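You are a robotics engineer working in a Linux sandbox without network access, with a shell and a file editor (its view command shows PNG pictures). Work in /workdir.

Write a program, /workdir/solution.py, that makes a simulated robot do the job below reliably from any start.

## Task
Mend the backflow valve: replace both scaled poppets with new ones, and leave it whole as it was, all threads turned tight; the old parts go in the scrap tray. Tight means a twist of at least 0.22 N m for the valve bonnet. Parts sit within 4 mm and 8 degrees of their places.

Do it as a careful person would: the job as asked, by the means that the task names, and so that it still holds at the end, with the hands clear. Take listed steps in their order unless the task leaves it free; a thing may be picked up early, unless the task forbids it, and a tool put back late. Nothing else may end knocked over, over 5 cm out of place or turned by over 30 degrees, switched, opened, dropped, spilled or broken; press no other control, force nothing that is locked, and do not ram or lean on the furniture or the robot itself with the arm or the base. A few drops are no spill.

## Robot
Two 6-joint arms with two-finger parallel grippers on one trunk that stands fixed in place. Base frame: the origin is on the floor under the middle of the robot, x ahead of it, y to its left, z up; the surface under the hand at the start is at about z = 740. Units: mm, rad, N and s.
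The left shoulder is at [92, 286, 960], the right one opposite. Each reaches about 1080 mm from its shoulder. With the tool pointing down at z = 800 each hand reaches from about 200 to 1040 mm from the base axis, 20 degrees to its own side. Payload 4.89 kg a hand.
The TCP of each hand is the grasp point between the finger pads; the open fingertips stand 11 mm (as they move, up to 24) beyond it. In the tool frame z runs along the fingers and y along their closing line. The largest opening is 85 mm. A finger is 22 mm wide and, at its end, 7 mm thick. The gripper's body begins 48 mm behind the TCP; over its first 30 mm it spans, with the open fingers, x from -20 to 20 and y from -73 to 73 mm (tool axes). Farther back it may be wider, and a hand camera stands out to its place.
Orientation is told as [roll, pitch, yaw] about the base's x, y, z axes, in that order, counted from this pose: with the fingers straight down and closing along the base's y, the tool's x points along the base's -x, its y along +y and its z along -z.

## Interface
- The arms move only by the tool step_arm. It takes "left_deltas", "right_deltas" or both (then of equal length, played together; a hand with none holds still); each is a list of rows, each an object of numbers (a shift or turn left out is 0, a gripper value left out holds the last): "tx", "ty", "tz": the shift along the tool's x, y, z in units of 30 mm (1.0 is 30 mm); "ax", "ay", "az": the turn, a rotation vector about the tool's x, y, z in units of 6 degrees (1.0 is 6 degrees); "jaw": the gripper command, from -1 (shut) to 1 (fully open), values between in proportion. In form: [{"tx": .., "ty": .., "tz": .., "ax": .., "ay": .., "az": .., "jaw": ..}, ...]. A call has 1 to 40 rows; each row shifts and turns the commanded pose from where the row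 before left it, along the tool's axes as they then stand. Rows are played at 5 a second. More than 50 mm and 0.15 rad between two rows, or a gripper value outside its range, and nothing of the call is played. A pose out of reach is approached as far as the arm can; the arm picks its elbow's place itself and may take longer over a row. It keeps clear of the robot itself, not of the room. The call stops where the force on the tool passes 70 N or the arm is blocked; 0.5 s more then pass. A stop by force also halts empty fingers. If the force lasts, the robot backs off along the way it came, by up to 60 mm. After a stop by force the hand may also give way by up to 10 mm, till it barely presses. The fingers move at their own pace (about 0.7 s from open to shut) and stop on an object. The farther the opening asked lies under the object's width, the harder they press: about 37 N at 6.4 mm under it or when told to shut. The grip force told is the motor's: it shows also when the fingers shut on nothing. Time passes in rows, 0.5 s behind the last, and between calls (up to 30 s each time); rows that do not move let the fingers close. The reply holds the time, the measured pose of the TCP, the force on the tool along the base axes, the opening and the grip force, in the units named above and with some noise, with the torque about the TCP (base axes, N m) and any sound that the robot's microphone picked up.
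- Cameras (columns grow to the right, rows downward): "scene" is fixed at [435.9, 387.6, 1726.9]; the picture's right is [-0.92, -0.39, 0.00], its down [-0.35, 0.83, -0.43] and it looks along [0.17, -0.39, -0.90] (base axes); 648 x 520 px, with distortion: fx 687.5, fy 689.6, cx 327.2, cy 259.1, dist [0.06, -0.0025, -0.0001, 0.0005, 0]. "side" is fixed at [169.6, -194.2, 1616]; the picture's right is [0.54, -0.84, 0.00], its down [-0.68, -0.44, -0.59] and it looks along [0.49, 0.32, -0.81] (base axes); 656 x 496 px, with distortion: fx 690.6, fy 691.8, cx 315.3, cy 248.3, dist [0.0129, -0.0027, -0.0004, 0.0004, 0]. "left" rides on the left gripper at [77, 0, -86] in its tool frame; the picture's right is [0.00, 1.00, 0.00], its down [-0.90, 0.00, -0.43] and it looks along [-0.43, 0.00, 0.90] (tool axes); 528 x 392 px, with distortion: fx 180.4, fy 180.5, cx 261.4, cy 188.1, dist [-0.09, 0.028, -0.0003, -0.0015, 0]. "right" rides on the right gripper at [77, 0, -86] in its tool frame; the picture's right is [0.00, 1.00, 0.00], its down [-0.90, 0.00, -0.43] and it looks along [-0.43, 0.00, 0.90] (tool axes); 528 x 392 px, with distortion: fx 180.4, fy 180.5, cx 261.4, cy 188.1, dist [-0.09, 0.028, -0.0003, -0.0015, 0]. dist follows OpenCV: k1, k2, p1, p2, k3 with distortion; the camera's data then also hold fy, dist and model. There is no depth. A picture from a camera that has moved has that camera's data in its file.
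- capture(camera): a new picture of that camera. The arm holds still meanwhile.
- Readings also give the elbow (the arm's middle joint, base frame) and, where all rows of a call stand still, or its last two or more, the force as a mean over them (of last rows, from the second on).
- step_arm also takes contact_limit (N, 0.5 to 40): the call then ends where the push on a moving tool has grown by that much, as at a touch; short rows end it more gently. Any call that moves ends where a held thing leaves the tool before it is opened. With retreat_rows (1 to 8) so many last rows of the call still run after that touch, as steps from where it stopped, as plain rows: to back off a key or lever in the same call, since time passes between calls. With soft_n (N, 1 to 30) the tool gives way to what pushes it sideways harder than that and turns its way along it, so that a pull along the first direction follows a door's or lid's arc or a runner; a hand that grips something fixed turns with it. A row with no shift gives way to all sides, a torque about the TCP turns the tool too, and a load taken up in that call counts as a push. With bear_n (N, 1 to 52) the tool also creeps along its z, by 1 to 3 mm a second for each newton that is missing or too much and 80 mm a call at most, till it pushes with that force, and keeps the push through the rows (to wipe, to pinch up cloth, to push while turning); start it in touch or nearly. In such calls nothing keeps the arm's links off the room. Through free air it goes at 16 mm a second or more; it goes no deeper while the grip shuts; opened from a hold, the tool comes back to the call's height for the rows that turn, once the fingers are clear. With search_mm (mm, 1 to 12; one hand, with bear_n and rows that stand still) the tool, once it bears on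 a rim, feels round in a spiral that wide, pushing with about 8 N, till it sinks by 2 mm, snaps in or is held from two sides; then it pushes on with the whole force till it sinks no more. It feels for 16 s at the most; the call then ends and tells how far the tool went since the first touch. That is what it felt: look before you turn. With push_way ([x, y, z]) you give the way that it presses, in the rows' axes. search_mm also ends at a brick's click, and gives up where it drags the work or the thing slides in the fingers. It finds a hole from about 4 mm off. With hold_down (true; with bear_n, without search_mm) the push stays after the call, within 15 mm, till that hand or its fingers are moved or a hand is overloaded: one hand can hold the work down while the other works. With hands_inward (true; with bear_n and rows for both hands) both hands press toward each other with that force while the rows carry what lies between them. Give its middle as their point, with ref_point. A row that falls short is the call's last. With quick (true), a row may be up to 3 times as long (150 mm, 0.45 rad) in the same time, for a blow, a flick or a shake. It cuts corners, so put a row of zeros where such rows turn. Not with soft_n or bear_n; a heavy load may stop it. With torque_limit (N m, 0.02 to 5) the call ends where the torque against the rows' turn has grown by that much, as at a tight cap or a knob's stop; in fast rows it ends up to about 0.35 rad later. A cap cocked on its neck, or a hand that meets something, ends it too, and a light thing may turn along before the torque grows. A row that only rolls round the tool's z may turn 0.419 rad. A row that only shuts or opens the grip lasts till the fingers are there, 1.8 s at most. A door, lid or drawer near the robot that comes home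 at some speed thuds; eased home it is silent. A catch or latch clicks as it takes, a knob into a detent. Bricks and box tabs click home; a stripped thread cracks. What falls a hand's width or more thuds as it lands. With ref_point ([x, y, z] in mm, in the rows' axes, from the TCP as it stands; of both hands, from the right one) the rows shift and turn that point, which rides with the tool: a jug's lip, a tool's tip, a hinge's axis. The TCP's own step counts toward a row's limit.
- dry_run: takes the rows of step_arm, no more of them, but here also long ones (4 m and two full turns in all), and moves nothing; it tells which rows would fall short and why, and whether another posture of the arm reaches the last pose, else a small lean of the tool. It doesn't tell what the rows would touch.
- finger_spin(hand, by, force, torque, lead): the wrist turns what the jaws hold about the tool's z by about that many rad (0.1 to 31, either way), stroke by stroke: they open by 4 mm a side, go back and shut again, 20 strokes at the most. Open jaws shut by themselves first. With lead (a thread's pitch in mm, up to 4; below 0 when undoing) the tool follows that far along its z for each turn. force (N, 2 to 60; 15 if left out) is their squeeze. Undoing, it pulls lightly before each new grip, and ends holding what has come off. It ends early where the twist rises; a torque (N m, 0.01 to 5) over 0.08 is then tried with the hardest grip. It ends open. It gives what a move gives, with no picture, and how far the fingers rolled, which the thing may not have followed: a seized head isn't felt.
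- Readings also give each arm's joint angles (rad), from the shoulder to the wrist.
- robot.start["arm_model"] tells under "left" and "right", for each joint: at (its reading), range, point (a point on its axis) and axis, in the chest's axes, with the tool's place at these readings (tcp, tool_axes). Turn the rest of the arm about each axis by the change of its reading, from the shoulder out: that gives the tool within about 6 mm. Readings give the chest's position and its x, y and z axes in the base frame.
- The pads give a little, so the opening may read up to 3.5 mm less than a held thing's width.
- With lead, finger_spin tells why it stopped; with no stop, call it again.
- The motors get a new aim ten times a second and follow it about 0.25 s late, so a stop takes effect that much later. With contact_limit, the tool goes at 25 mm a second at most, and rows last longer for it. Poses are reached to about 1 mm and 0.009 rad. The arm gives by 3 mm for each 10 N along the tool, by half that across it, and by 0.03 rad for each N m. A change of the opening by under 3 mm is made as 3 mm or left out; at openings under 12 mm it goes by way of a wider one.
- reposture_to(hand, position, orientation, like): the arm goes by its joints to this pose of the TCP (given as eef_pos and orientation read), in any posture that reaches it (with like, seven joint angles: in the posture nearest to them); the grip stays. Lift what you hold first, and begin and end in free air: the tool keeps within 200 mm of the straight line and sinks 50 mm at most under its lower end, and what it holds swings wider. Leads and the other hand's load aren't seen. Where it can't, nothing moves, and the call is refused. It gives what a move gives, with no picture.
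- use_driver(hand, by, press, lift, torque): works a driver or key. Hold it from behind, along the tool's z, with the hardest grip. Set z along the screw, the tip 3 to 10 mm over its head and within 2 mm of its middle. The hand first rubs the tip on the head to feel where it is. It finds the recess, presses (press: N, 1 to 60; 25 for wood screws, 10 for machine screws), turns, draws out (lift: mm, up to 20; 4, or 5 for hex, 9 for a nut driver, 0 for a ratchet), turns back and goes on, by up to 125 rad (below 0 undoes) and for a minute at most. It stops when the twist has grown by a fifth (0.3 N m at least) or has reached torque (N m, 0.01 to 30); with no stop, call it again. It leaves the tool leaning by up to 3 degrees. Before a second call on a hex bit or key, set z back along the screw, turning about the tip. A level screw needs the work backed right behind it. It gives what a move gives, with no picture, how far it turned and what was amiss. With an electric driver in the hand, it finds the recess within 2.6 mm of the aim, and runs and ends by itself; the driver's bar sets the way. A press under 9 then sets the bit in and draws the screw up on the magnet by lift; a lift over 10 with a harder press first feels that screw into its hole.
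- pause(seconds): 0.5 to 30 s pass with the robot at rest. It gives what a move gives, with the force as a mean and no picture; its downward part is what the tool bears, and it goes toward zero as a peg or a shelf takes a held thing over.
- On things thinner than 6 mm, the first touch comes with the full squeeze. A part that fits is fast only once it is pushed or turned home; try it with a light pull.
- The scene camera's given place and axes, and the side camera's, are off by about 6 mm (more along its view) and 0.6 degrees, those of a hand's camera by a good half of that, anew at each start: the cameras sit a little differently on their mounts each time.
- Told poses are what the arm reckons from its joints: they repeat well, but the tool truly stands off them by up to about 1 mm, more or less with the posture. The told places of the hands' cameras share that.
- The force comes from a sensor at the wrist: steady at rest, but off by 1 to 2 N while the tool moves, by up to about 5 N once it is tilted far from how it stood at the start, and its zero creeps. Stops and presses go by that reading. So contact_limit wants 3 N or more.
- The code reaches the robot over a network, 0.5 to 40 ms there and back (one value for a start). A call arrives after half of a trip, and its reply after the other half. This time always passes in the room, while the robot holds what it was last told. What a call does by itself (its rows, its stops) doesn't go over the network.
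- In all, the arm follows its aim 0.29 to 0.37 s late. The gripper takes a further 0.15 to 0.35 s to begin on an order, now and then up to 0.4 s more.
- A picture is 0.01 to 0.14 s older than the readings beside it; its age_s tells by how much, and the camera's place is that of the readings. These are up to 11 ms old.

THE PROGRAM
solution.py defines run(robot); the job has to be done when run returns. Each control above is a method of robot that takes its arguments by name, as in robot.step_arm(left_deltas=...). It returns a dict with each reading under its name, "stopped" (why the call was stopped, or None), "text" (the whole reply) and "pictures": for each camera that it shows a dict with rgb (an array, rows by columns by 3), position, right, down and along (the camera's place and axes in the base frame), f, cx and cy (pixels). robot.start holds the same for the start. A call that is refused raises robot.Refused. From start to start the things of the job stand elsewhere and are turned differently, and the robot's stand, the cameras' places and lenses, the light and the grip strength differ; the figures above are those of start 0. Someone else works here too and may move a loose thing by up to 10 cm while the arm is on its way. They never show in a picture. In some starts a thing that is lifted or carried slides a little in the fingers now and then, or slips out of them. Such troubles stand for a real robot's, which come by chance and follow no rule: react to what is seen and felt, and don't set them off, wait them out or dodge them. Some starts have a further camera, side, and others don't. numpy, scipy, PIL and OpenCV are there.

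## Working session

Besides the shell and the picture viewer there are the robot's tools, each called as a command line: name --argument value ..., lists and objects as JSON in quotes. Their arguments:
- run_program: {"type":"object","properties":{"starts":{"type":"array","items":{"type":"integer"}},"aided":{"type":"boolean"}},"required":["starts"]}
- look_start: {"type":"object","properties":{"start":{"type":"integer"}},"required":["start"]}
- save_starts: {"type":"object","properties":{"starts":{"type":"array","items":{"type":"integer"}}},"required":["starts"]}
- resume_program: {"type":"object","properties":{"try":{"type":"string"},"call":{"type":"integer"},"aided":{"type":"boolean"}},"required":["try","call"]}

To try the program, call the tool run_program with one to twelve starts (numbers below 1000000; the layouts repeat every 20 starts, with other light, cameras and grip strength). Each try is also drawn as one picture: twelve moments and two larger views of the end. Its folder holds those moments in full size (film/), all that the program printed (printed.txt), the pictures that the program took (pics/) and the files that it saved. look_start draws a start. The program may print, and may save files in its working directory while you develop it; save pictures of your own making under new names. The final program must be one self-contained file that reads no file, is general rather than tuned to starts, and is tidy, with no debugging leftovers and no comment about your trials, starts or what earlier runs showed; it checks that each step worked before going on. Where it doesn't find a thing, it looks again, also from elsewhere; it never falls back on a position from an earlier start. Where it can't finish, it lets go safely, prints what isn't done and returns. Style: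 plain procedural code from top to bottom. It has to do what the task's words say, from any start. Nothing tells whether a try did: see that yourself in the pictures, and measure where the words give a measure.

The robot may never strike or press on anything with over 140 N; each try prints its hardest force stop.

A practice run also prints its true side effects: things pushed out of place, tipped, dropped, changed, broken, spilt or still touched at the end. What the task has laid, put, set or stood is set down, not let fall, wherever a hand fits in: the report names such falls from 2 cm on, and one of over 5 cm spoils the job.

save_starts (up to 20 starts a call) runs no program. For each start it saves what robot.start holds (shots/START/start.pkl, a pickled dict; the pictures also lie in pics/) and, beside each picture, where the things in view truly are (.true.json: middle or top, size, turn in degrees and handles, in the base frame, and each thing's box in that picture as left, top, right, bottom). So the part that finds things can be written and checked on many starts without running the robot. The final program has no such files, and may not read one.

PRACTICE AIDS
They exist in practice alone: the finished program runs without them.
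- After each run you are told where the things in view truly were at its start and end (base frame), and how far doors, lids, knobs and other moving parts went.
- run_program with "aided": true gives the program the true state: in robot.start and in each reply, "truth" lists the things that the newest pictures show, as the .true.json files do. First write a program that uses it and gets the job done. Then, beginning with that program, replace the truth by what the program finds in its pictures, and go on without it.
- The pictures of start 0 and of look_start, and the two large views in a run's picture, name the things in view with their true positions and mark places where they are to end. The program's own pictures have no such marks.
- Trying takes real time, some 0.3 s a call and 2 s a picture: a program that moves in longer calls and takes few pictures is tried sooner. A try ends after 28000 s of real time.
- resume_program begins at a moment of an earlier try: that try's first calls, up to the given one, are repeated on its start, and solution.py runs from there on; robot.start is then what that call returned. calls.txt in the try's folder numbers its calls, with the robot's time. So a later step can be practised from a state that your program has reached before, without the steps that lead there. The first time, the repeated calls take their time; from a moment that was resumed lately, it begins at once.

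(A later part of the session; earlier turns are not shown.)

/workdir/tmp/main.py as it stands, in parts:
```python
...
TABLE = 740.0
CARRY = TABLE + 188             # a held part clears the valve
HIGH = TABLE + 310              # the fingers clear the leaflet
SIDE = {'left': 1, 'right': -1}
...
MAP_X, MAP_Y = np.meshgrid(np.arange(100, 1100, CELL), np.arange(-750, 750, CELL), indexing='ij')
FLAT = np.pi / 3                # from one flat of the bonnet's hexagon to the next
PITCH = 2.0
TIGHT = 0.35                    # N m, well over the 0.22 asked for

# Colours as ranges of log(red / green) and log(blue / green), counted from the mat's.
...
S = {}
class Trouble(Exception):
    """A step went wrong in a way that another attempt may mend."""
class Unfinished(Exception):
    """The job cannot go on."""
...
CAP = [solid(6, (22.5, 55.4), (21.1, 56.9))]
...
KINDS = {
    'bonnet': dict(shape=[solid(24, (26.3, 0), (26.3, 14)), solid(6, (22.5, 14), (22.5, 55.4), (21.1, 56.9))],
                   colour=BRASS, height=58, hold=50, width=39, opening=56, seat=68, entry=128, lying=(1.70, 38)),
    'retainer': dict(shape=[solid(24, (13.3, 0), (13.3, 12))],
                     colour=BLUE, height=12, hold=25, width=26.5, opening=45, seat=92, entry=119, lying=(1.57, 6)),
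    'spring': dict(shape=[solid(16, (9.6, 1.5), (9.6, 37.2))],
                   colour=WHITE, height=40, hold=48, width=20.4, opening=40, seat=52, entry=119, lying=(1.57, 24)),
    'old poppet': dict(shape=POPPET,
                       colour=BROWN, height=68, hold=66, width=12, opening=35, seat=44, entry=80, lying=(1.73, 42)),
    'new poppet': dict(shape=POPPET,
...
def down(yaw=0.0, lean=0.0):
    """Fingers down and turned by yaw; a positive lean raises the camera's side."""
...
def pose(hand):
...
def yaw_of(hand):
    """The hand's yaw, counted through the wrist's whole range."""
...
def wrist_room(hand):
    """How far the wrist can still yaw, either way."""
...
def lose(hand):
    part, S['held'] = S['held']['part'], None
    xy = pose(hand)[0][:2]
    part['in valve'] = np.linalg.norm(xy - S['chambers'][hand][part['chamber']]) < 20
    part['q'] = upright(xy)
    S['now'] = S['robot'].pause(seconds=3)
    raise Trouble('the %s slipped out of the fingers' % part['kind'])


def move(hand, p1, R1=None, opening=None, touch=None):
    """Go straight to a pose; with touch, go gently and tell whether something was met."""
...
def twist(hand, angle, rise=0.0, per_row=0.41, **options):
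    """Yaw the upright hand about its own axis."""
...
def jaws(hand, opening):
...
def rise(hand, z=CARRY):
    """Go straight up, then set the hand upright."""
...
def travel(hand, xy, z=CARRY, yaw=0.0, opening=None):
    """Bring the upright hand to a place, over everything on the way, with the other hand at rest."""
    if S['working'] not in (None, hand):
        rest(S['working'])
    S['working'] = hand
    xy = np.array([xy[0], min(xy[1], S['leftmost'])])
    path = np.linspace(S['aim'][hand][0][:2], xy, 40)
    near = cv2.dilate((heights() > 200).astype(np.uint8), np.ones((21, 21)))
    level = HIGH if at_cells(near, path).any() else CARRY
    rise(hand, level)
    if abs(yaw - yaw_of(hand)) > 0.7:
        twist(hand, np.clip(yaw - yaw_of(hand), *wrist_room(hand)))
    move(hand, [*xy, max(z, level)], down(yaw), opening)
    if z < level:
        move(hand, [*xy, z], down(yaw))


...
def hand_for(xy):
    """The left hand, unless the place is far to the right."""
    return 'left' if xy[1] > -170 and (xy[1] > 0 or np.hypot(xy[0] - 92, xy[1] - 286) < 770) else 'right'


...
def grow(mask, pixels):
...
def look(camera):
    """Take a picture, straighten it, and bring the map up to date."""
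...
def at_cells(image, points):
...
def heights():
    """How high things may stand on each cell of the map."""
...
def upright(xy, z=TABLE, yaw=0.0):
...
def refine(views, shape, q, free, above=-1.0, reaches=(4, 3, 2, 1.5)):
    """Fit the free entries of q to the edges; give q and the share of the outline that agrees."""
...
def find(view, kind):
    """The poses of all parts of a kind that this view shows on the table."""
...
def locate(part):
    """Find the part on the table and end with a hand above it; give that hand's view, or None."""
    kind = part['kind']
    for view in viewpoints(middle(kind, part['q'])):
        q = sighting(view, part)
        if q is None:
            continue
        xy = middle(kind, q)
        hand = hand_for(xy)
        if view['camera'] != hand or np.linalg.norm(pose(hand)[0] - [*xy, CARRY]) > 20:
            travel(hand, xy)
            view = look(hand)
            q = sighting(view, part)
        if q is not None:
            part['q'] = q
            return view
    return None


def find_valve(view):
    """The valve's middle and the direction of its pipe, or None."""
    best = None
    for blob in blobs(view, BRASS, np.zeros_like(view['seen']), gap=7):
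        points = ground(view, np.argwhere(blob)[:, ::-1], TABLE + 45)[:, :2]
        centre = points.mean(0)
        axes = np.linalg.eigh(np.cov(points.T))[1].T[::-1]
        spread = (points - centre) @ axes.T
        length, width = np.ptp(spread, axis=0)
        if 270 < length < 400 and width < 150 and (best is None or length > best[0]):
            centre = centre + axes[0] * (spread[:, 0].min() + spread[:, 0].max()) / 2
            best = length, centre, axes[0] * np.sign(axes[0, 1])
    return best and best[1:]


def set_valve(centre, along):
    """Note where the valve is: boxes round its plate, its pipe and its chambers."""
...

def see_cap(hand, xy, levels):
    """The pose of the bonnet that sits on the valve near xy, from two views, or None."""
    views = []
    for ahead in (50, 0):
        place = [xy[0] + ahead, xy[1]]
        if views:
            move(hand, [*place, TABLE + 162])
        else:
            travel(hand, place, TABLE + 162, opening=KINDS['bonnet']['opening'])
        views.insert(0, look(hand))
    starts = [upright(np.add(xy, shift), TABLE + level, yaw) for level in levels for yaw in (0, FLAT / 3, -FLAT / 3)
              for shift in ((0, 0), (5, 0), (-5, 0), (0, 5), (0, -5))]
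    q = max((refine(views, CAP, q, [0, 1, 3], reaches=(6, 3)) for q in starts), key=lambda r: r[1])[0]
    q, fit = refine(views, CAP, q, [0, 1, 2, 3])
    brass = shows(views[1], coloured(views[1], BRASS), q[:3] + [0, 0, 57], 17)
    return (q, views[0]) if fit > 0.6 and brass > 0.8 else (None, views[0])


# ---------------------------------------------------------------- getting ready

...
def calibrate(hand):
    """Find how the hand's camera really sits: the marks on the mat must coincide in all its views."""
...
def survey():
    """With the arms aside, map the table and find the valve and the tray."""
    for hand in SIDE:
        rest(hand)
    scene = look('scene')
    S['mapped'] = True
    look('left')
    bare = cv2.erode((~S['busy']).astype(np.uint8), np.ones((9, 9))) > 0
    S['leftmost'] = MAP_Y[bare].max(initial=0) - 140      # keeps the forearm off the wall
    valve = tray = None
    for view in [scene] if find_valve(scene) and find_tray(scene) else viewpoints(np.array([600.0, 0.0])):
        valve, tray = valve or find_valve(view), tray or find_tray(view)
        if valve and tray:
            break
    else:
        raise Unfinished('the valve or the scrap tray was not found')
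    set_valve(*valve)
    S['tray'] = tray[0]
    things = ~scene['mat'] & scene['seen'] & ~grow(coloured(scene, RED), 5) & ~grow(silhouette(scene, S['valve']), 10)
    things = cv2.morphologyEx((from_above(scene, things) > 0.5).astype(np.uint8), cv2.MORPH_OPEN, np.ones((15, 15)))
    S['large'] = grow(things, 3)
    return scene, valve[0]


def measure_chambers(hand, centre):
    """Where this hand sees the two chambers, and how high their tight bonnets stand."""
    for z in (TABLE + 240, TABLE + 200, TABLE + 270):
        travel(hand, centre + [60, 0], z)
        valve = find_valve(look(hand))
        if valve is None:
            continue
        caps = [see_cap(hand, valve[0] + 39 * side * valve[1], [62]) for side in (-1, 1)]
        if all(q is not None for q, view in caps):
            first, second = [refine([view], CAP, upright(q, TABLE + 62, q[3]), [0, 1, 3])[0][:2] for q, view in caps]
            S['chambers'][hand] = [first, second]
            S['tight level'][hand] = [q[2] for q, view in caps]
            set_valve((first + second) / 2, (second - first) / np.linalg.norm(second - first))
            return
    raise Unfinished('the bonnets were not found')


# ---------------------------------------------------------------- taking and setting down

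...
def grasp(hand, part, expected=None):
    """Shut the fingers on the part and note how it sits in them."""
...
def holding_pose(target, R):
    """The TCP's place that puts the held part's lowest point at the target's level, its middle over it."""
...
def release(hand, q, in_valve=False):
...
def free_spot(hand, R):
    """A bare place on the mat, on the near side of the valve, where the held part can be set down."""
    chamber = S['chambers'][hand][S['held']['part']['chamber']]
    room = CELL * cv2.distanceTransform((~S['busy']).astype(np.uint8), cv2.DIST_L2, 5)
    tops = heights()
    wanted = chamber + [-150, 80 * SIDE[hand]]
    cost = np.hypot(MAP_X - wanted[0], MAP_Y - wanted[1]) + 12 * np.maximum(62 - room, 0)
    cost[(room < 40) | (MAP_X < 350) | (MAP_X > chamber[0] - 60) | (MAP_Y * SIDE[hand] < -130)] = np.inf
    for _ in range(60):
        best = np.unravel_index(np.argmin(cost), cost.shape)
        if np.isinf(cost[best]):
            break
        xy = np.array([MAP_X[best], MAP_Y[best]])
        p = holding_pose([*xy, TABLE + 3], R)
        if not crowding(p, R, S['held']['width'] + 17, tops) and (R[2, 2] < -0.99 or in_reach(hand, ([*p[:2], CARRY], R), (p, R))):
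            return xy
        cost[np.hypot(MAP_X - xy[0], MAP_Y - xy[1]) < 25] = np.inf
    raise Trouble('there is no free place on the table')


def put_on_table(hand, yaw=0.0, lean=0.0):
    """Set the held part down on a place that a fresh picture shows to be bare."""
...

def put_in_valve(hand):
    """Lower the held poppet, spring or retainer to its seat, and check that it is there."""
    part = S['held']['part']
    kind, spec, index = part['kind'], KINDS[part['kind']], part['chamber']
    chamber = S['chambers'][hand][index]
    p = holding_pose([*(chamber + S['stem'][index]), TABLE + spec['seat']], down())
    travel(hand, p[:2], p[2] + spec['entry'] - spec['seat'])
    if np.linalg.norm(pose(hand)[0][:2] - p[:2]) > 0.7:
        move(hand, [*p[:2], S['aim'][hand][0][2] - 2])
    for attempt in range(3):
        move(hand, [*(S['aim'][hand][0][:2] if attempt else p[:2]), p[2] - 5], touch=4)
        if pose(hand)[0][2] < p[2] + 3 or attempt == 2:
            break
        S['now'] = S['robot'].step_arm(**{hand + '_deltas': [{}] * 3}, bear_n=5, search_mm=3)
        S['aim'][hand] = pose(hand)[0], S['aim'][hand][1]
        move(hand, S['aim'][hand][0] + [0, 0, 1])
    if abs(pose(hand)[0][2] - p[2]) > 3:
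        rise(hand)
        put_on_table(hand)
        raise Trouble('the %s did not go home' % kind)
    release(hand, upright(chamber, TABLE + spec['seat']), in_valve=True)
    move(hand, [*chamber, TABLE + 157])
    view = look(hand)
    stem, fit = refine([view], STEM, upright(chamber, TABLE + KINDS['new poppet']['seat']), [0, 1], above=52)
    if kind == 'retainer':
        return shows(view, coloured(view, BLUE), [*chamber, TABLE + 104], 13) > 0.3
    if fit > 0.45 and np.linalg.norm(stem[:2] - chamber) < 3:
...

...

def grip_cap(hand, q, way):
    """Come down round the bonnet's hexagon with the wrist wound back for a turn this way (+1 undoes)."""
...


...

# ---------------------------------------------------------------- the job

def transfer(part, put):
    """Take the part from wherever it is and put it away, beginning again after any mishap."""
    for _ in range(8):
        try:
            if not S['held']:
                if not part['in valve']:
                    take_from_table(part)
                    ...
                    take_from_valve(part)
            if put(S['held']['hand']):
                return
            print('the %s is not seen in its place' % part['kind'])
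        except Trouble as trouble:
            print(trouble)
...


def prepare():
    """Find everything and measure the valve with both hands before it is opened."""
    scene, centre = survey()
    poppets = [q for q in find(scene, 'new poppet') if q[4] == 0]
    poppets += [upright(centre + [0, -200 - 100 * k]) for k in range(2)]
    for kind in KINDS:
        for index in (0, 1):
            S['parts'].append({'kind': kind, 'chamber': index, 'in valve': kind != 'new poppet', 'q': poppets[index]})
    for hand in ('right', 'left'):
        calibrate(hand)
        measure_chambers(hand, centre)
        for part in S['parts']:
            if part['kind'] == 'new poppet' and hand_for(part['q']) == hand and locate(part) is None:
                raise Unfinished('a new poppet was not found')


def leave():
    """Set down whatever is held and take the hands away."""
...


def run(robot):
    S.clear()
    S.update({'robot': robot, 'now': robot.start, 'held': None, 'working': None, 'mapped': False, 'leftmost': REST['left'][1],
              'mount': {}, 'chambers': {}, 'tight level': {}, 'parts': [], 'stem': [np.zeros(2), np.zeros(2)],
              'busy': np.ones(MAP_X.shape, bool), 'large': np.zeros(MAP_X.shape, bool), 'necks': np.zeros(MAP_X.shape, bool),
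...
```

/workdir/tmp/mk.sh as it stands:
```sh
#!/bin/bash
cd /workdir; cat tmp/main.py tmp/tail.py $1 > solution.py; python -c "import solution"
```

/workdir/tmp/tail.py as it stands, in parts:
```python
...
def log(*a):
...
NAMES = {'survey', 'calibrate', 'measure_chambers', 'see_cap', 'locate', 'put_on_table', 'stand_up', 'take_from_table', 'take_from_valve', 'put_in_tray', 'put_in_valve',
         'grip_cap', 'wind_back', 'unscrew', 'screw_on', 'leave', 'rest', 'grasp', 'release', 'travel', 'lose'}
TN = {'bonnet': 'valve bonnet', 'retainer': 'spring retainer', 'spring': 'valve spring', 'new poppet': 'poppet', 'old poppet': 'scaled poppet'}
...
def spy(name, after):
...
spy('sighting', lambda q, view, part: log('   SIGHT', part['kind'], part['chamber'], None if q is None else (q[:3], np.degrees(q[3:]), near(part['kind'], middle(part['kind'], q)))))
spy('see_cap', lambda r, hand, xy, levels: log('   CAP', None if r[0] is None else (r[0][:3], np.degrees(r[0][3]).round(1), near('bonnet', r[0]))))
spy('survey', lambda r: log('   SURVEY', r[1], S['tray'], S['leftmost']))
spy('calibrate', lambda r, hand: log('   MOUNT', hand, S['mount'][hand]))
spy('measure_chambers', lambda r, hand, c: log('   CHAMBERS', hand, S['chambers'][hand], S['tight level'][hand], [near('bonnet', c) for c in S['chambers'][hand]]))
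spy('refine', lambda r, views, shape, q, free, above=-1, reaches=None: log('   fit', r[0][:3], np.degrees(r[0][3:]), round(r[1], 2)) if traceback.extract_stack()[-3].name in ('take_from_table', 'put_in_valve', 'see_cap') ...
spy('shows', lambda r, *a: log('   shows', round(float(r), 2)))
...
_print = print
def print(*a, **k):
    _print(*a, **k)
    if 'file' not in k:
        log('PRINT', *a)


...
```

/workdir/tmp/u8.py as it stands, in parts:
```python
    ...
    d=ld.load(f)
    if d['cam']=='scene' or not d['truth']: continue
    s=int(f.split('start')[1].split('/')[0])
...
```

View /workdir/tmp/c.png

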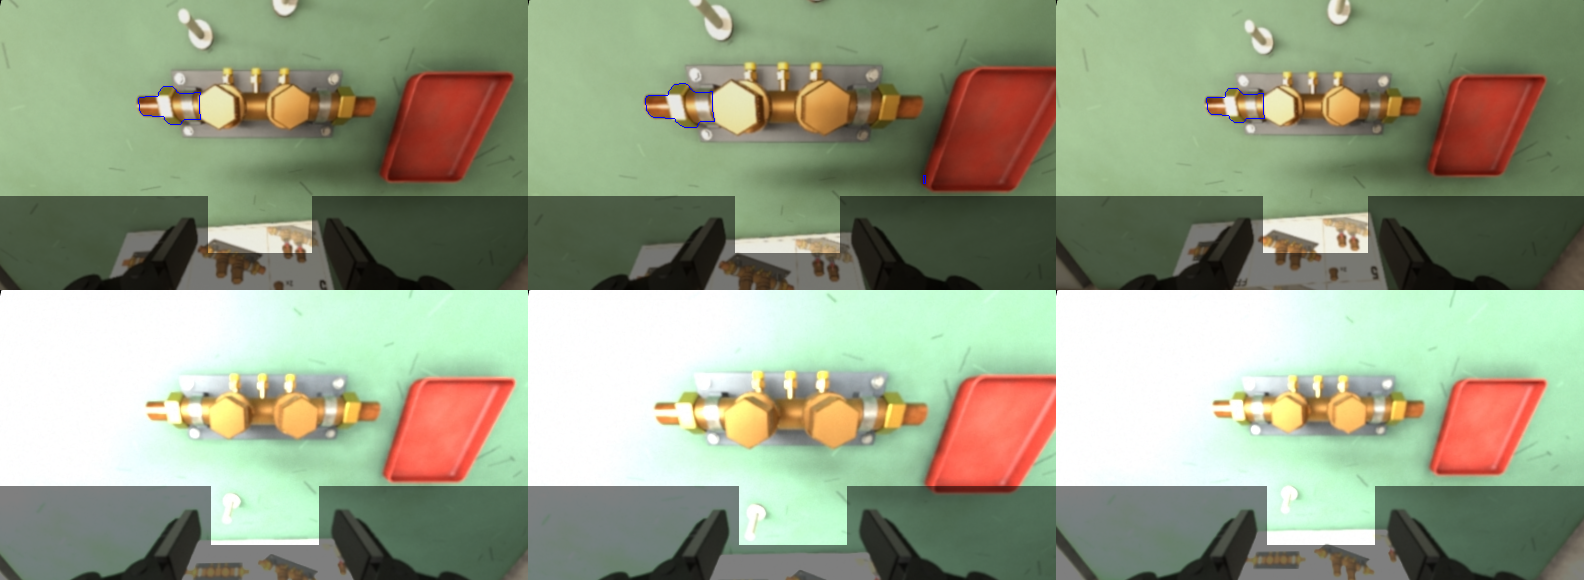

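```bash
cd /workdir/tmp; sed -i "s/d\['cam'\]=='scene'/d['cam'] not in M.SIDE/" u8.py; python u8.py
```

```text
511 7
0.0 19 s022_measure_chambers.pkl [0.19 0.04] [238.  236.  183.5] [ -70.  -45. -150.]
0.0 19 s020_measure_chambers.pkl [0.19 0.03] [234. 231. 178.] [ -70.  -46. -120.]
0.0 19 s021_measure_chambers.pkl [0.19 0.03] [231. 228. 177.] [-70. -45. -80.]
0.27 143 s035_put_on_table.pkl [ 0.24 -0.1 ] [253. 235. 163.] [ -30.  -92. -130.]
0.52 143 s022_measure_chambers.pkl [ 0.26 -0.12] [238. 219. 149.] [ -64.  -35. -120.]
0.57 143 s023_measure_chambers.pkl [ 0.24 -0.13] [255. 238. 162.] [-64. -36. -79.]
0.58 143 s024_measure_chambers.pkl [ 0.24 -0.13] [255. 237. 161.] [ -64.  -36. -150.]
0.92 17 s069_locate.pkl [ 0.61 -0.43] [155. 108.  54.] [  84.   21. -130.]
```

```bash
cd /workdir/tmp; python - <<'E'
s=open('main.py').read()
def between(a,b,new):
    global s
    i=s.index(a); j=s.index(b,i)
    s=s[:i]+new+s[j:]
def rep(a,b,n=1):
    global s
    assert s.count(a)>=1,a
    s=s.replace(a,b)
rep("CARRY = TABLE + 188 ","CARRY = TABLE + 200 ")
rep("TIGHT = 0.35 ","TIGHT = 0.33 ")
rep("seat=92, entry=119","seat=92, entry=128")
rep("seat=52, entry=119","seat=52, entry=128")
rep("seat=44, entry=80","seat=44, entry=92")
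rep("seat=68, entry=128","seat=68, entry=132")
rep("S['chambers'][hand][","S['chambers'][")
rep("""    return 'left' if xy[1] > -170 and (xy[1] > 0 or np.hypot(xy[0] - 92, xy[1] - 286) < 770) else 'right'""",
    """    return 'left' if xy[1] > -200 and (xy[1] > 0 or np.hypot(xy[0] - 92, xy[1] - 286) < 790) else 'right'""")
rep("if 270 < length < 400 and width < 150 and","if 270 < length < 400 and 55 < width < 150 and")
rep("""        hand = hand_for(xy)
        if view['camera'] != hand or""","""        hand = hand_for(xy)
        if hand not in S['mount']:
            calibrate(hand)
        if view['camera'] != hand or""")
between("def see_cap(","# ---------------------------------------------------------------- getting ready",'''def see_cap(xy, level, yaws, spread=0):
    """The pose of the bonnet that sits at this level within spread of xy, seen from each of these yaws."""
    views = []
    for yaw in yaws:
        travel('left', xy + 25 * np.array([np.cos(yaw), np.sin(yaw)]), TABLE + 170, yaw, opening=85)
        views.append(look('left'))
    shifts = np.arange(-spread, spread + 1, 8)
    starts = [upright(xy + [dx, dy], level, yaw) for dx in shifts for dy in shifts for yaw in (0, FLAT / 3, -FLAT / 3)]
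    free = [0, 1, 3] if spread else [3]
    q = max((refine(views, CAP, q, free, reaches=(6, 3)) for q in starts), key=lambda r: r[1])[0]
    q, fit = refine(views, CAP, q, [0, 1, 3])
    if fit < 0.45:
        raise Trouble('the hexagon of the bonnet is not seen')
    return q


''')
between("def measure_chambers(","# ---------------------------------------------------------------- taking and setting down",'''def measure_chambers(centre, along):
    """Find the chambers by their bonnets; in views from opposite sides the camera's errors cancel."""
    level = TABLE + KINDS['bonnet']['seat'] - 3 * PITCH
    for attempt in range(3):
        try:
            yaws = np.array([0.5, -0.5]) * np.pi + 0.4 * attempt
            first = see_cap(centre - SPACING / 2 * along, level, yaws, 24 + 8 * attempt)[:2]
            second = see_cap(first + SPACING * along, level, yaws[::-1], 8)[:2]
        except Trouble as trouble:
            print(trouble)
            continue
        if abs(np.linalg.norm(second - first) - SPACING) < 1.5:
            S['chambers'] = [first, second]
            set_valve((first + second) / 2, (second - first) / SPACING)
            return
    raise Unfinished('the bonnets were not found')


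''')
rep("PITCH = 2.0\n","PITCH = 2.0\nSPACING = 78.0                  # between the chambers\n")
rep("    return scene, valve[0]\n","    return scene, valve\n")
rep("""    path = np.linspace(S['aim'][hand][0][:2], xy, 40)
    near = cv2.dilate((heights() > 200).astype(np.uint8), np.ones((21, 21)))
    level = HIGH if at_cells(near, path).any() else CARRY
""","""    path = np.linspace(S['aim'][hand][0][:2], xy, 40)
    level = HIGH if at_cells(grow(heights() > 200, 10), path).any() else CARRY
""")
# parking
rep("""    wanted = chamber + [-150, 80 * SIDE[hand]]
""","""    wanted = chamber + [-150, 80 if hand == 'left' else -40]
""")
rep("""    cost[(room < 40) | (MAP_X < 350) | (MAP_X > chamber[0] - 60) | (MAP_Y * SIDE[hand] < -130)] = np.inf
""","""    cost[(room < 40) | (MAP_X < 350) | (MAP_X > chamber[0] - 60) | (MAP_Y < -170) |
         (MAP_Y > (S['leftmost'] - 30 if hand == 'left' else 130))] = np.inf
""")
between("def put_in_valve(","    release(hand, upright(chamber, TABLE + spec['seat']), in_valve=True)\n    move(hand, [*chamber, TABLE + 157])",'''def put_in_valve(hand):
    """Lower the held poppet, spring or retainer to its seat, and check that it is there."""
    part = S['held']['part']
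    kind, spec, index = part['kind'], KINDS[part['kind']], part['chamber']
    chamber = S['chambers'][index]
    p = holding_pose([*(chamber + S['stem'][index]), TABLE + spec['seat']], down())
    travel(hand, p[:2], p[2] + spec['entry'] - spec['seat'])
    move(hand, p + [0, 0, spec['entry'] - spec['seat'] - 4])
    move(hand, p - [0, 0, 5], touch=4)
    if pose(hand)[0][2] > p[2] + 15:
        S['now'] = S['robot'].step_arm(**{hand + '_deltas': [{}] * 3}, bear_n=5, search_mm=3)
        S['aim'][hand] = pose(hand)
        move(hand, pose(hand)[0] + [0, 0, 2])
        move(hand, [*pose(hand)[0][:2], p[2] - 5], touch=4)
    if abs(pose(hand)[0][2] - p[2]) > 3:
        rise(hand)
        put_on_table(hand)
        raise Trouble('the %s did not go home' % kind)
''')
between("def grip_cap(","# ---------------------------------------------------------------- the job",'''def feel_bonnet(chamber):
    """The level of the foot of the bonnet on this chamber, felt at its top with shut fingers, or None."""
    travel('left', chamber, TABLE + 165, opening=0)
    touched = move('left', [*chamber, TABLE + 116 + TIPS], touch=4)
    level = pose('left')[0][2] - TIPS - KINDS['bonnet']['height']
    move('left', [*chamber, TABLE + 165])
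    return level if touched else None


def shut_on_hexagon():
    width = jaws('left', 0)
    if abs(width - KINDS['bonnet']['width']) > 2 or np.hypot(*S['now']['left_contact_force'][:2]) > 20:
        jaws('left', KINDS['bonnet']['opening'])
        raise Trouble('the fingers do not lie on the flats of the bonnet')


def flats_back(way, angle=0.0):
    """The turn, by angle and whole flats, that leaves the wrist most room for a stroke this way (+1 undoes)."""
    low, high = wrist_room('left')
    return angle + FLAT * (np.ceil((low - angle) / FLAT) if way > 0 else np.floor((high - angle) / FLAT))


def grip_bonnet(part, level, way):
    """Come down round the hexagon of the bonnet on its neck, with the wrist wound back."""
    chamber = S['chambers'][part['chamber']]
    q = see_cap(chamber, level, [0])
    if np.linalg.norm(q[:2] - chamber) < 3:
        q[:2] = chamber
    move('left', [*q[:2], level + 100], opening=KINDS['bonnet']['opening'])
    turn = flats_back(way, q[3] - yaw_of('left'))
    yaw = yaw_of('left') + turn
    twist('left', turn)
    if move('left', [*q[:2], level + KINDS['bonnet']['hold']], down(yaw), touch=8):
        raise Trouble('the fingers met the top of the bonnet')
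    shut_on_hexagon()


def wind_back(way):
    """Let go of the hexagon, turn back by whole flats and take it again."""
    jaws('left', KINDS['bonnet']['opening'])
    twist('left', flats_back(way))
    shut_on_hexagon()


def stroke(angle, limit, per_row=0.41):
    """Turn the gripped bonnet along its thread; tell whether the torque reached the limit."""
    stopped = twist('left', angle, PITCH * angle / (2 * np.pi), per_row, torque_limit=limit)
    if abs(S['now']['left_grip_width'] - KINDS['bonnet']['width']) > 2:
        jaws('left', KINDS['bonnet']['opening'])
        raise Trouble('the fingers slipped round the hexagon')
    return stopped


def unscrew(part):
    """Undo the bonnet stroke by stroke, till a light pull lifts it."""
    level = feel_bonnet(S['chambers'][part['chamber']])
    if level is None:
        part['in valve'] = False
        raise Trouble('the bonnet is not on its neck')
    loose = level > part.setdefault('tight level', level) + 1
    grip_bonnet(part, level, 1)
    for count in range(9):
        p = S['aim']['left'][0]
        if not move('left', p + [0, 0, 8], touch=10):
            break
        move('left', p)
        if wrist_room('left')[1] < 1:
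            wind_back(1)
        stroke(wrist_room('left')[1], 0.35 if count or loose else 3)
    else:
        jaws('left', KINDS['bonnet']['opening'])
        raise Trouble('the bonnet does not come off')
    p = pose('left')[0]
    part.update({'q': upright(p, p[2] - KINDS['bonnet']['hold'], yaw_of('left')), 'in valve': False})
    grasp('left', part)


def screw_on(hand):
    """Set the held bonnet on its neck, feel that it sits true, turn it home and prove it tight."""
    part, spec = S['held']['part'], KINDS['bonnet']
    chamber = S['chambers'][part['chamber']]
    p = holding_pose([*chamber, TABLE + spec['seat']], down())
    travel(hand, p[:2], p[2] + spec['entry'] - spec['seat'])
    move(hand, p - [0, 0, 8], touch=5)
    if pose(hand)[0][2] > p[2] + 12:
        rise(hand)
        put_on_table(hand)
        raise Trouble('the bonnet did not come down on its neck')
    release(hand, upright(chamber, TABLE + spec['seat']), in_valve=True)
    level = feel_bonnet(chamber)
    if level is None or level > part['tight level'] + 3 * PITCH + 1.5:
        raise Trouble('the bonnet does not sit true on its neck')
    grip_bonnet(part, level, -1)
    to_go, torque = 2 * np.pi * (level - part['tight level']) / PITCH, 0.0
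    for _ in range(14):
        if wrist_room(hand)[0] > -0.5:
            wind_back(-1)
        yaw, room = yaw_of(hand), wrist_room(hand)[0]
        if to_go > 2:
            stopped = stroke(max(room, 1.5 - to_go), 0.25)
        else:
            stopped = stroke(max(room, -1.5), 0.5, per_row=0.04)
        to_go += yaw_of(hand) - yaw
        if stopped and to_go > 2 * np.pi:
            break
        if stopped:
            twist(hand, -0.02)
            to_go, torque = 0.0, S['now'][hand + '_torque'][2]
            if torque > TIGHT:
                break
    jaws(hand, spec['opening'])
    level = feel_bonnet(chamber)
    if torque < TIGHT or level is None or level > part['tight level'] + 1.2:
        raise Trouble('the bonnet did not turn home')
    print('bonnet %d is tight at %.2f N m' % (part['chamber'] + 1, torque))
    return True


''')
rep("FLAT = np.pi / 3 ","TIPS = 23.0                     # the shut fingertips stand so far beyond the TCP\nFLAT = np.pi / 3 ")
rep("""            if put(S['held']['hand']):
                return
            print('the %s is not seen in its place' % part['kind'])
""","""            if S['held']['hand'] == 'right':
                put_on_table('right')
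            elif put('left'):
                return
            else:
                print('the %s is not seen in its place' % part['kind'])
""")
rep('''    """Take the part from wherever it is and put it away, beginning again after any mishap."""
    for _ in range(8):''','''    """Take the part from wherever it is and put it away, beginning again after any mishap.

    The left hand does the work; the right one only brings it what lies too far off.
    """
    for _ in range(10):''')
between("def prepare(","def leave(",'''def prepare():
    """Find everything and measure the valve before it is opened."""
    scene, (centre, along) = survey()
    poppets = [q for q in find(scene, 'new poppet') if q[4] == 0]
    poppets += [upright(centre - along * (200 + 100 * k)) for k in range(2)]
    for kind in KINDS:
        for index in (0, 1):
            S['parts'].append({'kind': kind, 'chamber': index, 'in valve': kind != 'new poppet', 'q': poppets[index]})
    calibrate('left')
    measure_chambers(centre, along)
    for part in S['parts']:
        if part['kind'] == 'new poppet' and locate(part) is None:
            raise Unfinished('a new poppet was not found')


''')
rep("'mount': {}, 'chambers': {}, 'tight level': {}, 'parts'","'mount': {}, 'parts'")
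open('main.py','w').write(s)
s=open('tail.py').read()
between("spy('see_cap'","spy('survey'","""spy('see_cap', lambda r, *a: log('   CAP', r[:3], np.degrees(r[3]).round(1), near('bonnet', r)))
spy('feel_bonnet', lambda r, c: log('   FEEL', r))
""")
between("spy('measure_chambers'","spy('refine'","spy('measure_chambers', lambda r, *a: log('   CHAMBERS', np.array(S['chambers']).round(2).tolist()))\n")
rep("'grip_cap',","'grip_bonnet', 'feel_bonnet', 'stroke',")
rep("log('   SURVEY', r[1],","log('   SURVEY', r[1][0],")
rep("""def run(robot):
    t0""","""def short(*a, **k):
    print(*[str(x)[:150] for x in a], **k)


def run(robot):
    t0""")
rep("    _print(*a, **k)\n","    _print(*([str(x)[:100] for x in a] if a[0] == 'not done:' else a), **k)\n")
open('tail.py','w').write(s)
E
./mk.sh; grep -n "chambers'\]" main.py | cut -c1-140; sed -n '/^def travel/,/^def rest/p' main.py
```

```text
130:    part['in valve'] = np.linalg.norm(xy - S['chambers'][part['chamber']]) < 20
674:            S['chambers'] = [first, second]
723:    chamber = S['chambers'][S['held']['part']['chamber']]
838:    xy = S['chambers'][part['chamber']]
877:    chamber = S['chambers'][index]
928:    chamber = S['chambers'][part['chamber']]
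959:    level = feel_bonnet(S['chambers'][part['chamber']])
984:    chamber = S['chambers'][part['chamber']]
def travel(hand, xy, z=CARRY, yaw=0.0, opening=None):
    """Bring the upright hand to a place, over everything on the way, with the other hand at rest."""
    if S['working'] not in (None, hand):
        rest(S['working'])
    S['working'] = hand
    xy = np.array([xy[0], min(xy[1], S['leftmost'])])
    path = np.linspace(S['aim'][hand][0][:2], xy, 40)
    level = HIGH if at_cells(grow(heights() > 200, 10), path).any() else CARRY
    rise(hand, level)
    if abs(yaw - yaw_of(hand)) > 0.7:
        twist(hand, np.clip(yaw - yaw_of(hand), *wrist_room(hand)))
    move(hand, [*xy, max(z, level)], down(yaw), opening)
    if z < level:
        move(hand, [*xy, z], down(yaw))


def rest(hand):
```

run_program --starts '[17,18,19,148,143,100,101,102,103,104,105,106]' --aided true

```text
start 17: the program ran to its end; ended at 722 s after 467 calls; force stops 0; side effects: none; picture: runs/014_start17/film.png
truly, at the start (base frame, mm): poppet middle [548.0, -170.0, 774.0], turned -52.0 degrees; poppet middle [512.0, -271.0, 774.0], turned -170.0 degrees; valve bonnet middle [645.0, -36.0, 831.0], turned -90.0 degrees; valve bonnet middle [645.0, -114.0, 831.0], turned -90.0 degrees; scrap top [685.0, 225.0, 744.0], turned -90.0 degrees; scrap tray middle [685.0, 225.0, 752.0], turned -90.0 degrees
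truly, at the end (base frame, mm): poppet middle [645.0, -113.0, 818.0], turned -52.0 degrees; poppet middle [644.0, -36.0, 818.0], turned -170.0 degrees; valve bonnet middle [645.0, -36.0, 831.0], turned -32.0 degrees; valve bonnet middle [645.0, -114.0, 831.0], turned -152.0 degrees; scaled poppet middle [692.0, 246.0, 778.0], turned -90.0 degrees; scaled poppet middle [648.0, 203.0, 778.0], turned -90.0 degrees; scrap top [685.0, 225.0, 744.0], turned -90.0 degrees; scrap tray middle [685.0, 225.0, 752.0], turned -90.0 degrees
bonnet 1 is tight at 0.60 N m
bonnet 2 is tight at 0.61 N m
the valve is mended
clock 722.2 cpu 12 pics 78

start 18: the program ran to its end; ended at 826 s after 514 calls; force stops 0; side effects: none; picture: runs/014_start18/film.png
truly, at the start (base frame, mm): poppet middle [564.0, -180.0, 774.0], turned -13.0 degrees; poppet middle [665.0, -196.0, 774.0], turned 133.0 degrees; valve bonnet middle [645.0, 14.0, 831.0], turned -90.0 degrees; valve bonnet middle [645.0, -64.0, 831.0], turned -90.0 degrees; scrap top [685.0, 275.0, 744.0], turned -90.0 degrees; scrap tray middle [685.0, 275.0, 752.0], turned -90.0 degrees
truly, at the end (base frame, mm): poppet middle [646.0, -64.0, 818.0], turned -13.0 degrees; poppet middle [645.0, 14.0, 818.0], turned -168.0 degrees; valve bonnet middle [645.0, 14.0, 831.0], turned 30.0 degrees; valve bonnet middle [645.0, -64.0, 831.0], turned 133.0 degrees; scaled poppet middle [692.0, 298.0, 778.0], turned -90.0 degrees; scaled poppet middle [647.0, 254.0, 778.0], turned -90.0 degrees; scrap top [685.0, 275.0, 744.0], turned -90.0 degrees; scrap tray middle [685.0, 275.0, 752.0], turned -90.0 degrees
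the new poppet did not go home
the bonnet slipped out of the fingers
bonnet 1 is tight at 0.57 N m
the bonnet slipped out of the fingers
the hexagon of the bonnet is not seen
bonnet 2 is tight at 0.57 N m
the valve is mended
clock 826.2 cpu 12 pics 81

start 19: the program ran to its end; ended at 232 s after 172 calls; force stops 0; side effects: none; picture: runs/014_start19/film.png
truly, at the start (base frame, mm): poppet middle [567.0, -37.0, 774.0], turned -105.0 degrees; poppet middle [604.0, -153.0, 774.0], turned 155.0 degrees; valve bonnet middle [695.0, -36.0, 831.0], turned -90.0 degrees; valve bonnet middle [695.0, -114.0, 831.0], turned -90.0 degrees; scrap top [735.0, 225.0, 744.0], turned -90.0 degrees; scrap tray middle [735.0, 225.0, 752.0], turned -90.0 degrees
truly, at the end (base frame, mm): poppet middle [567.0, -37.0, 774.0], turned -105.0 degrees; poppet middle [604.0, -153.0, 774.0], turned 155.0 degrees; valve bonnet middle [695.0, -36.0, 831.0], turned -90.0 degrees; valve bonnet middle [719.0, -126.0, 828.0], turned 57.0 degrees; scaled poppet middle [710.0, -121.0, 821.0], turned -89.0 degrees; scrap top [735.0, 225.0, 744.0], turned -90.0 degrees
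the hexagon of the bonnet is not seen
the bonnet slipped out of the fingers
the bonnet is not on its neck
the bonnet has fallen over: standing it up
the fingers met something beside the fallen bonnet
the bonnet has fallen over: standing it up
the fingers met something beside the fallen bonnet
the bonnet has fallen over: standing it up
the fingers met something beside the fallen bonnet
the bonnet has fallen over: standing it up
the fingers met something beside the fallen bonnet
the bonnet has fallen over: standing it up
the fingers met something beside the fallen bonnet
the bonnet has fallen over: standing it up
the fingers met something beside the fallen bonnet
the bonnet has fallen over: standing it up
the fingers met something beside the fallen bonnet
stopped: the bonnet of chamber 1 could not be handled
not done: bonnet 1: put on table; bonnet 2: put on table; retainer 1: put on table; retainer 2: put on table; 
clock 231.6 cpu 7 pics 29

start 148: the program ran to its end; ended at 965 s after 668 calls; force stops 0; side effects: none; picture: runs/014_start148/film.png
truly, at the start (base frame, mm): poppet middle [773.0, -138.0, 774.0], turned -164.0 degrees; poppet middle [390.0, -152.0, 774.0], turned -143.0 degrees; valve bonnet middle [595.0, -36.0, 831.0], turned -90.0 degrees; valve bonnet middle [595.0, -114.0, 831.0], turned -90.0 degrees; scrap top [635.0, 225.0, 744.0], turned -90.0 degrees; scrap tray middle [635.0, 225.0, 752.0], turned -90.0 degrees
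truly, at the end (base frame, mm): valve spring middle [587.0, -29.0, 817.0], turned -89.0 degrees; poppet middle [583.0, -26.0, 821.0], turned -137.0 degrees; valve bonnet middle [575.0, -19.0, 829.0], turned -134.0 degrees; valve bonnet middle [595.0, -114.0, 831.0], turned -91.0 degrees; scaled poppet middle [645.0, 242.0, 778.0], turned -90.0 degrees; scaled poppet middle [596.0, 202.0, 778.0], turned -100.0 degrees; scrap top [635.0, 225.0, 744.0], turned -90.0 degrees; scrap tray middle [635.0, 225.0, 752.0], turned -90.0 degrees
the hexagon of the bonnet is not seen
the fingers do not lie on the flats of the bonnet
bonnet 1 is tight at 0.60 N m
the hexagon of the bonnet is not seen
the bonnet slipped out of the fingers
the bonnet is not on its neck
the bonnet is not on the table
the bonnet is not on its neck
the bonnet is not on the table
the bonnet is not on its neck
the bonnet is not on the table
the bonnet is not on its neck
the bonnet is not on the table
stopped: the bonnet of chamber 2 could not be handled
not done: bonnet 2: screw on
clock 964.7 cpu 16 pics 157

start 143: the program ran to its end; ended at 825 s after 579 calls; force stops 0; side effects: none; picture: runs/014_start143/film.png
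truly, at the start (base frame, mm): poppet middle [760.0, -283.0, 774.0], turned 120.0 degrees; poppet middle [636.0, -297.0, 774.0], turned -94.0 degrees; valve bonnet middle [695.0, 14.0, 831.0], turned -90.0 degrees; valve bonnet middle [695.0, -64.0, 831.0], turned -90.0 degrees; scrap top [735.0, 275.0, 744.0], turned -90.0 degrees; scrap tray middle [735.0, 275.0, 752.0], turned -90.0 degrees
truly, at the end (base frame, mm): poppet middle [695.0, -64.0, 818.0], turned 120.0 degrees; valve spring middle [654.0, 54.0, 766.0], turned -146.0 degrees; spring retainer middle [469.0, 118.0, 746.0], turned -90.0 degrees; poppet middle [695.0, 14.0, 818.0], turned -96.0 degrees; valve spring middle [696.0, -64.0, 812.0], turned -90.0 degrees; spring retainer middle [461.0, 38.0, 746.0], turned -90.0 degrees; valve bonnet middle [556.0, 126.0, 769.0], turned -90.0 degrees; valve bonnet middle [545.0, 18.0, 769.0], turned -90.0 degrees; scaled poppet middle [760.0, 254.0, 778.0], turned -97.0 degrees; scaled poppet middle [696.0, 254.0, 778.0], turned -80.0 degrees; scrap top [735.0, 275.0, 744.0], turned -90.0 degrees; scrap tray middle [735.0, 275.0, 752.0], turned -90.0 degrees
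the hexagon of the bonnet is not seen
the fingers do not lie on the flats of the bonnet
the hexagon of the bonnet is not seen
the spring slipped out of the fingers
the fingers did not close on the spring
the spring is not on the table
the fingers did not close on the spring
the spring is not on the table
the fingers did not close on the spring
the spring is not on the table
the fingers did not close on the spring
the spring is not on the table
the fingers did not close on the spring
stopped: the spring of chamber 2 could not be handled
not done: spring 2: put in valve; retainer 1: put in valve; retainer 2: put in valve; bonnet 1: screw on; bonn
clock 824.9 cpu 15 pics 145

start 100: the program ran to its end; ended at 922 s after 616 calls; force stops 0; side effects: none; picture: runs/014_start100/film.png
truly, at the start (base frame, mm): poppet middle [733.0, -85.0, 774.0], turned 117.0 degrees; poppet middle [635.0, -213.0, 774.0], turned 69.0 degrees; valve bonnet middle [595.0, 114.0, 831.0], turned -90.0 degrees; valve bonnet middle [595.0, 36.0, 831.0], turned -90.0 degrees; scrap top [635.0, 375.0, 744.0], turned -90.0 degrees; scrap tray middle [635.0, 375.0, 752.0], turned -90.0 degrees
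truly, at the end (base frame, mm): poppet middle [595.0, 36.0, 818.0], turned 117.0 degrees; poppet middle [596.0, 114.0, 818.0], turned 69.0 degrees; valve bonnet middle [595.0, 114.0, 831.0], turned 27.0 degrees; valve bonnet middle [595.0, 36.0, 831.0], turned -91.0 degrees; scaled poppet middle [662.0, 353.0, 778.0], turned -90.0 degrees; scaled poppet middle [597.0, 354.0, 778.0], turned -90.0 degrees; scrap top [635.0, 375.0, 744.0], turned -90.0 degrees; scrap tray middle [635.0, 375.0, 752.0], turned -90.0 degrees
the hexagon of the bonnet is not seen
the hexagon of the bonnet is not seen
the hexagon of the bonnet is not seen
the hexagon of the bonnet is not seen
the hexagon of the bonnet is not seen
the hexagon of the bonnet is not seen
the hexagon of the bonnet is not seen
the hexagon of the bonnet is not seen
the hexagon of the bonnet is not seen
the hexagon of the bonnet is not seen
the hexagon of the bonnet is not seen
the hexagon of the bonnet is not seen
the hexagon of the bonnet is not seen
bonnet 1 is tight at 0.57 N m
the hexagon of the bonnet is not seen
bonnet 2 is tight at 0.58 N m
the valve is mended
clock 922.3 cpu 13 pics 93

start 101: the program ran to its end; ended at 857 s after 566 calls; force stops 0; side effects: none; picture: runs/014_start101/film.png
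truly, at the start (base frame, mm): poppet middle [505.0, -109.0, 774.0], turned 5.0 degrees; poppet middle [776.0, -416.0, 774.0], turned 166.0 degrees; valve bonnet middle [595.0, -36.0, 831.0], turned -90.0 degrees; valve bonnet middle [595.0, -114.0, 831.0], turned -90.0 degrees; scrap top [635.0, 225.0, 744.0], turned -90.0 degrees; scrap tray middle [635.0, 225.0, 752.0], turned -90.0 degrees
truly, at the end (base frame, mm): poppet middle [595.0, -36.0, 818.0], turned 6.0 degrees; valve spring middle [596.0, -35.0, 812.0], turned -90.0 degrees; spring retainer middle [596.0, -36.0, 838.0], turned -90.0 degrees; poppet middle [595.0, -114.0, 818.0], turned 166.0 degrees; valve bonnet middle [432.0, 66.0, 769.0], turned -90.0 degrees; valve bonnet middle [595.0, -114.0, 837.0], turned -150.0 degrees; scaled poppet middle [655.0, 246.0, 778.0], turned -90.0 degrees; scaled poppet middle [612.0, 201.0, 778.0], turned -90.0 degrees; scrap top [635.0, 225.0, 744.0], turned -90.0 degrees; scrap tray middle [635.0, 225.0, 752.0], turned -90.0 degrees
the hexagon of the bonnet is not seen
the hexagon of the bonnet is not seen
the hexagon of the bonnet is not seen
the hexagon of the bonnet is not seen
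the hexagon of the bonnet is not seen
the hexagon of the bonnet is not seen
the hexagon of the bonnet is not seen
the hexagon of the bonnet is not seen
the fingers slipped round the hexagon
the fingers slipped round the hexagon
the hexagon of the bonnet is not seen
the hexagon of the bonnet is not seen
the hexagon of the bonnet is not seen
stopped: the bonnet of chamber 1 could not be handled
not done: bonnet 1: screw on; bonnet 2: screw on
clock 856.8 cpu 13 pics 88

start 102: the program ran to its end; ended at 671 s after 421 calls; force stops 0; side effects: none; picture: runs/014_start102/film.png
truly, at the start (base frame, mm): poppet middle [533.0, -177.0, 774.0], turned 153.0 degrees; poppet middle [625.0, -188.0, 774.0], turned -70.0 degrees; valve bonnet middle [695.0, 64.0, 831.0], turned -90.0 degrees; valve bonnet middle [695.0, -14.0, 831.0], turned -90.0 degrees; scrap top [735.0, 325.0, 744.0], turned -90.0 degrees; scrap tray middle [735.0, 325.0, 752.0], turned -90.0 degrees
truly, at the end (base frame, mm): poppet middle [695.0, -14.0, 818.0], turned 153.0 degrees; poppet middle [695.0, 64.0, 818.0], turned -71.0 degrees; valve bonnet middle [695.0, 64.0, 831.0], turned -152.0 degrees; valve bonnet middle [695.0, -14.0, 831.0], turned -92.0 degrees; scaled poppet middle [760.0, 302.0, 778.0], turned -90.0 degrees; scaled poppet middle [695.0, 302.0, 778.0], turned -90.0 degrees; scrap top [735.0, 325.0, 744.0], turned -90.0 degrees; scrap tray middle [735.0, 325.0, 752.0], turned -90.0 degrees
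bonnet 1 is tight at 0.62 N m
bonnet 2 is tight at 0.58 N m
the valve is mended
clock 671.4 cpu 10 pics 66

start 103: the program ran to its end; ended at 822 s after 513 calls; force stops 0; side effects: none; picture: runs/014_start103/film.png
truly, at the start (base frame, mm): poppet middle [760.0, -283.0, 774.0], turned 120.0 degrees; poppet middle [636.0, -297.0, 774.0], turned -94.0 degrees; valve bonnet middle [695.0, 14.0, 831.0], turned -90.0 degrees; valve bonnet middle [695.0, -64.0, 831.0], turned -90.0 degrees; scrap top [735.0, 275.0, 744.0], turned -90.0 degrees; leaflet middle [968.0, -101.0, 873.0], turned -94.0 degrees; scrap tray middle [735.0, 275.0, 752.0], turned -90.0 degrees
truly, at the end (base frame, mm): poppet middle [694.0, -64.0, 818.0], turned 120.0 degrees; poppet middle [695.0, 14.0, 818.0], turned -95.0 degrees; valve bonnet middle [695.0, 14.0, 831.0], turned 147.0 degrees; valve bonnet middle [695.0, -64.0, 831.0], turned -92.0 degrees; scaled poppet middle [752.0, 274.0, 778.0], turned -90.0 degrees; scaled poppet middle [696.0, 255.0, 778.0], turned -90.0 degrees; scrap top [735.0, 275.0, 744.0], turned -90.0 degrees; scrap tray middle [735.0, 275.0, 752.0], turned -90.0 degrees
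the bonnet slipped out of the fingers
the retainer is no longer where it was
bonnet 1 is tight at 0.53 N m
bonnet 2 is tight at 0.52 N m
the valve is mended
clock 822.4 cpu 13 pics 87

start 104: the program ran to its end; ended at 850 s after 550 calls; force stops 0; side effects: none; picture: runs/014_start104/film.png
truly, at the start (base frame, mm): poppet middle [603.0, -262.0, 774.0], turned -78.0 degrees; poppet middle [459.0, -249.0, 774.0], turned -117.0 degrees; valve bonnet middle [595.0, 64.0, 831.0], turned -90.0 degrees; valve bonnet middle [595.0, -14.0, 831.0], turned -90.0 degrees; scrap top [635.0, 325.0, 744.0], turned -90.0 degrees; scrap tray middle [635.0, 325.0, 752.0], turned -90.0 degrees
truly, at the end (base frame, mm): poppet middle [596.0, -14.0, 818.0], turned -78.0 degrees; poppet middle [595.0, 64.0, 818.0], turned -117.0 degrees; valve bonnet middle [595.0, 64.0, 831.0], turned -152.0 degrees; valve bonnet middle [595.0, -14.0, 831.0], turned -91.0 degrees; scaled poppet middle [629.0, 354.0, 778.0], turned -90.0 degrees; scaled poppet middle [596.0, 302.0, 778.0], turned -90.0 degrees; scrap top [635.0, 325.0, 744.0], turned -90.0 degrees; scrap tray middle [635.0, 325.0, 752.0], turned -90.0 degrees
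the hexagon of the bonnet is not seen
the hexagon of the bonnet is not seen
the hexagon of the bonnet is not seen
the hexagon of the bonnet is not seen
the hexagon of the bonnet is not seen
the hexagon of the bonnet is not seen
the hexagon of the bonnet is not seen
bonnet 1 is tight at 0.49 N m
bonnet 2 is tight at 0.54 N m
the valve is mended
clock 850.4 cpu 14 pics 91

start 105: the program ran to its end; ended at 757 s after 524 calls; force stops 0; side effects: none; picture: runs/014_start105/film.png
truly, at the start (base frame, mm): poppet middle [619.0, -363.0, 774.0], turned 18.0 degrees; poppet middle [800.0, -28.0, 774.0], turned -87.0 degrees; valve bonnet middle [695.0, -36.0, 831.0], turned -90.0 degrees; valve bonnet middle [695.0, -114.0, 831.0], turned -90.0 degrees; scrap top [735.0, 225.0, 744.0], turned -90.0 degrees; scrap tray middle [735.0, 225.0, 752.0], turned -90.0 degrees
truly, at the end (base frame, mm): poppet middle [696.0, -114.0, 818.0], turned 18.0 degrees; valve spring middle [696.0, -37.0, 812.0], turned -89.0 degrees; spring retainer middle [695.0, -36.0, 838.0], turned -90.0 degrees; poppet middle [695.0, -36.0, 818.0], turned -86.0 degrees; valve bonnet middle [544.0, 62.0, 769.0], turned -90.0 degrees; valve bonnet middle [695.0, -114.0, 837.0], turned 150.0 degrees; scaled poppet middle [744.0, 250.0, 778.0], turned -90.0 degrees; scaled poppet middle [699.0, 205.0, 778.0], turned -90.0 degrees; scrap top [735.0, 225.0, 744.0], turned -90.0 degrees
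the hexagon of the bonnet is not seen
the hexagon of the bonnet is not seen
the hexagon of the bonnet is not seen
the hexagon of the bonnet is not seen
the hexagon of the bonnet is not seen
the fingers slipped round the hexagon
the hexagon of the bonnet is not seen
the hexagon of the bonnet is not seen
the hexagon of the bonnet is not seen
the hexagon of the bonnet is not seen
the hexagon of the bonnet is not seen
the hexagon of the bonnet is not seen
stopped: the bonnet of chamber 1 could not be handled
not done: bonnet 1: screw on; bonnet 2: screw on
clock 757.4 cpu 12 pics 86

start 106: the program ran to its end; ended at 775 s after 473 calls; force stops 0; side effects: none; picture: runs/014_start106/film.png
truly, at the start (base frame, mm): poppet middle [549.0, -12.0, 774.0], turned -145.0 degrees; poppet middle [688.0, -206.0, 774.0], turned 38.0 degrees; valve bonnet middle [695.0, 114.0, 831.0], turned -90.0 degrees; valve bonnet middle [695.0, 36.0, 831.0], turned -90.0 degrees; scrap top [735.0, 375.0, 744.0], turned -90.0 degrees; scrap tray middle [735.0, 375.0, 752.0], turned -90.0 degrees
truly, at the end (base frame, mm): poppet middle [695.0, 114.0, 818.0], turned -145.0 degrees; poppet middle [696.0, 36.0, 818.0], turned 38.0 degrees; valve bonnet middle [695.0, 114.0, 831.0], turned -92.0 degrees; valve bonnet middle [695.0, 36.0, 831.0], turned -151.0 degrees; scaled poppet middle [748.0, 395.0, 778.0], turned -90.0 degrees; scaled poppet middle [699.0, 354.0, 778.0], turned -90.0 degrees; scrap top [735.0, 375.0, 744.0], turned -90.0 degrees; scrap tray middle [735.0, 375.0, 752.0], turned -90.0 degrees
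the hexagon of the bonnet is not seen
bonnet 1 is tight at 0.54 N m
bonnet 2 is tight at 0.51 N m
the valve is mended
clock 775.3 cpu 12 pics 79
```

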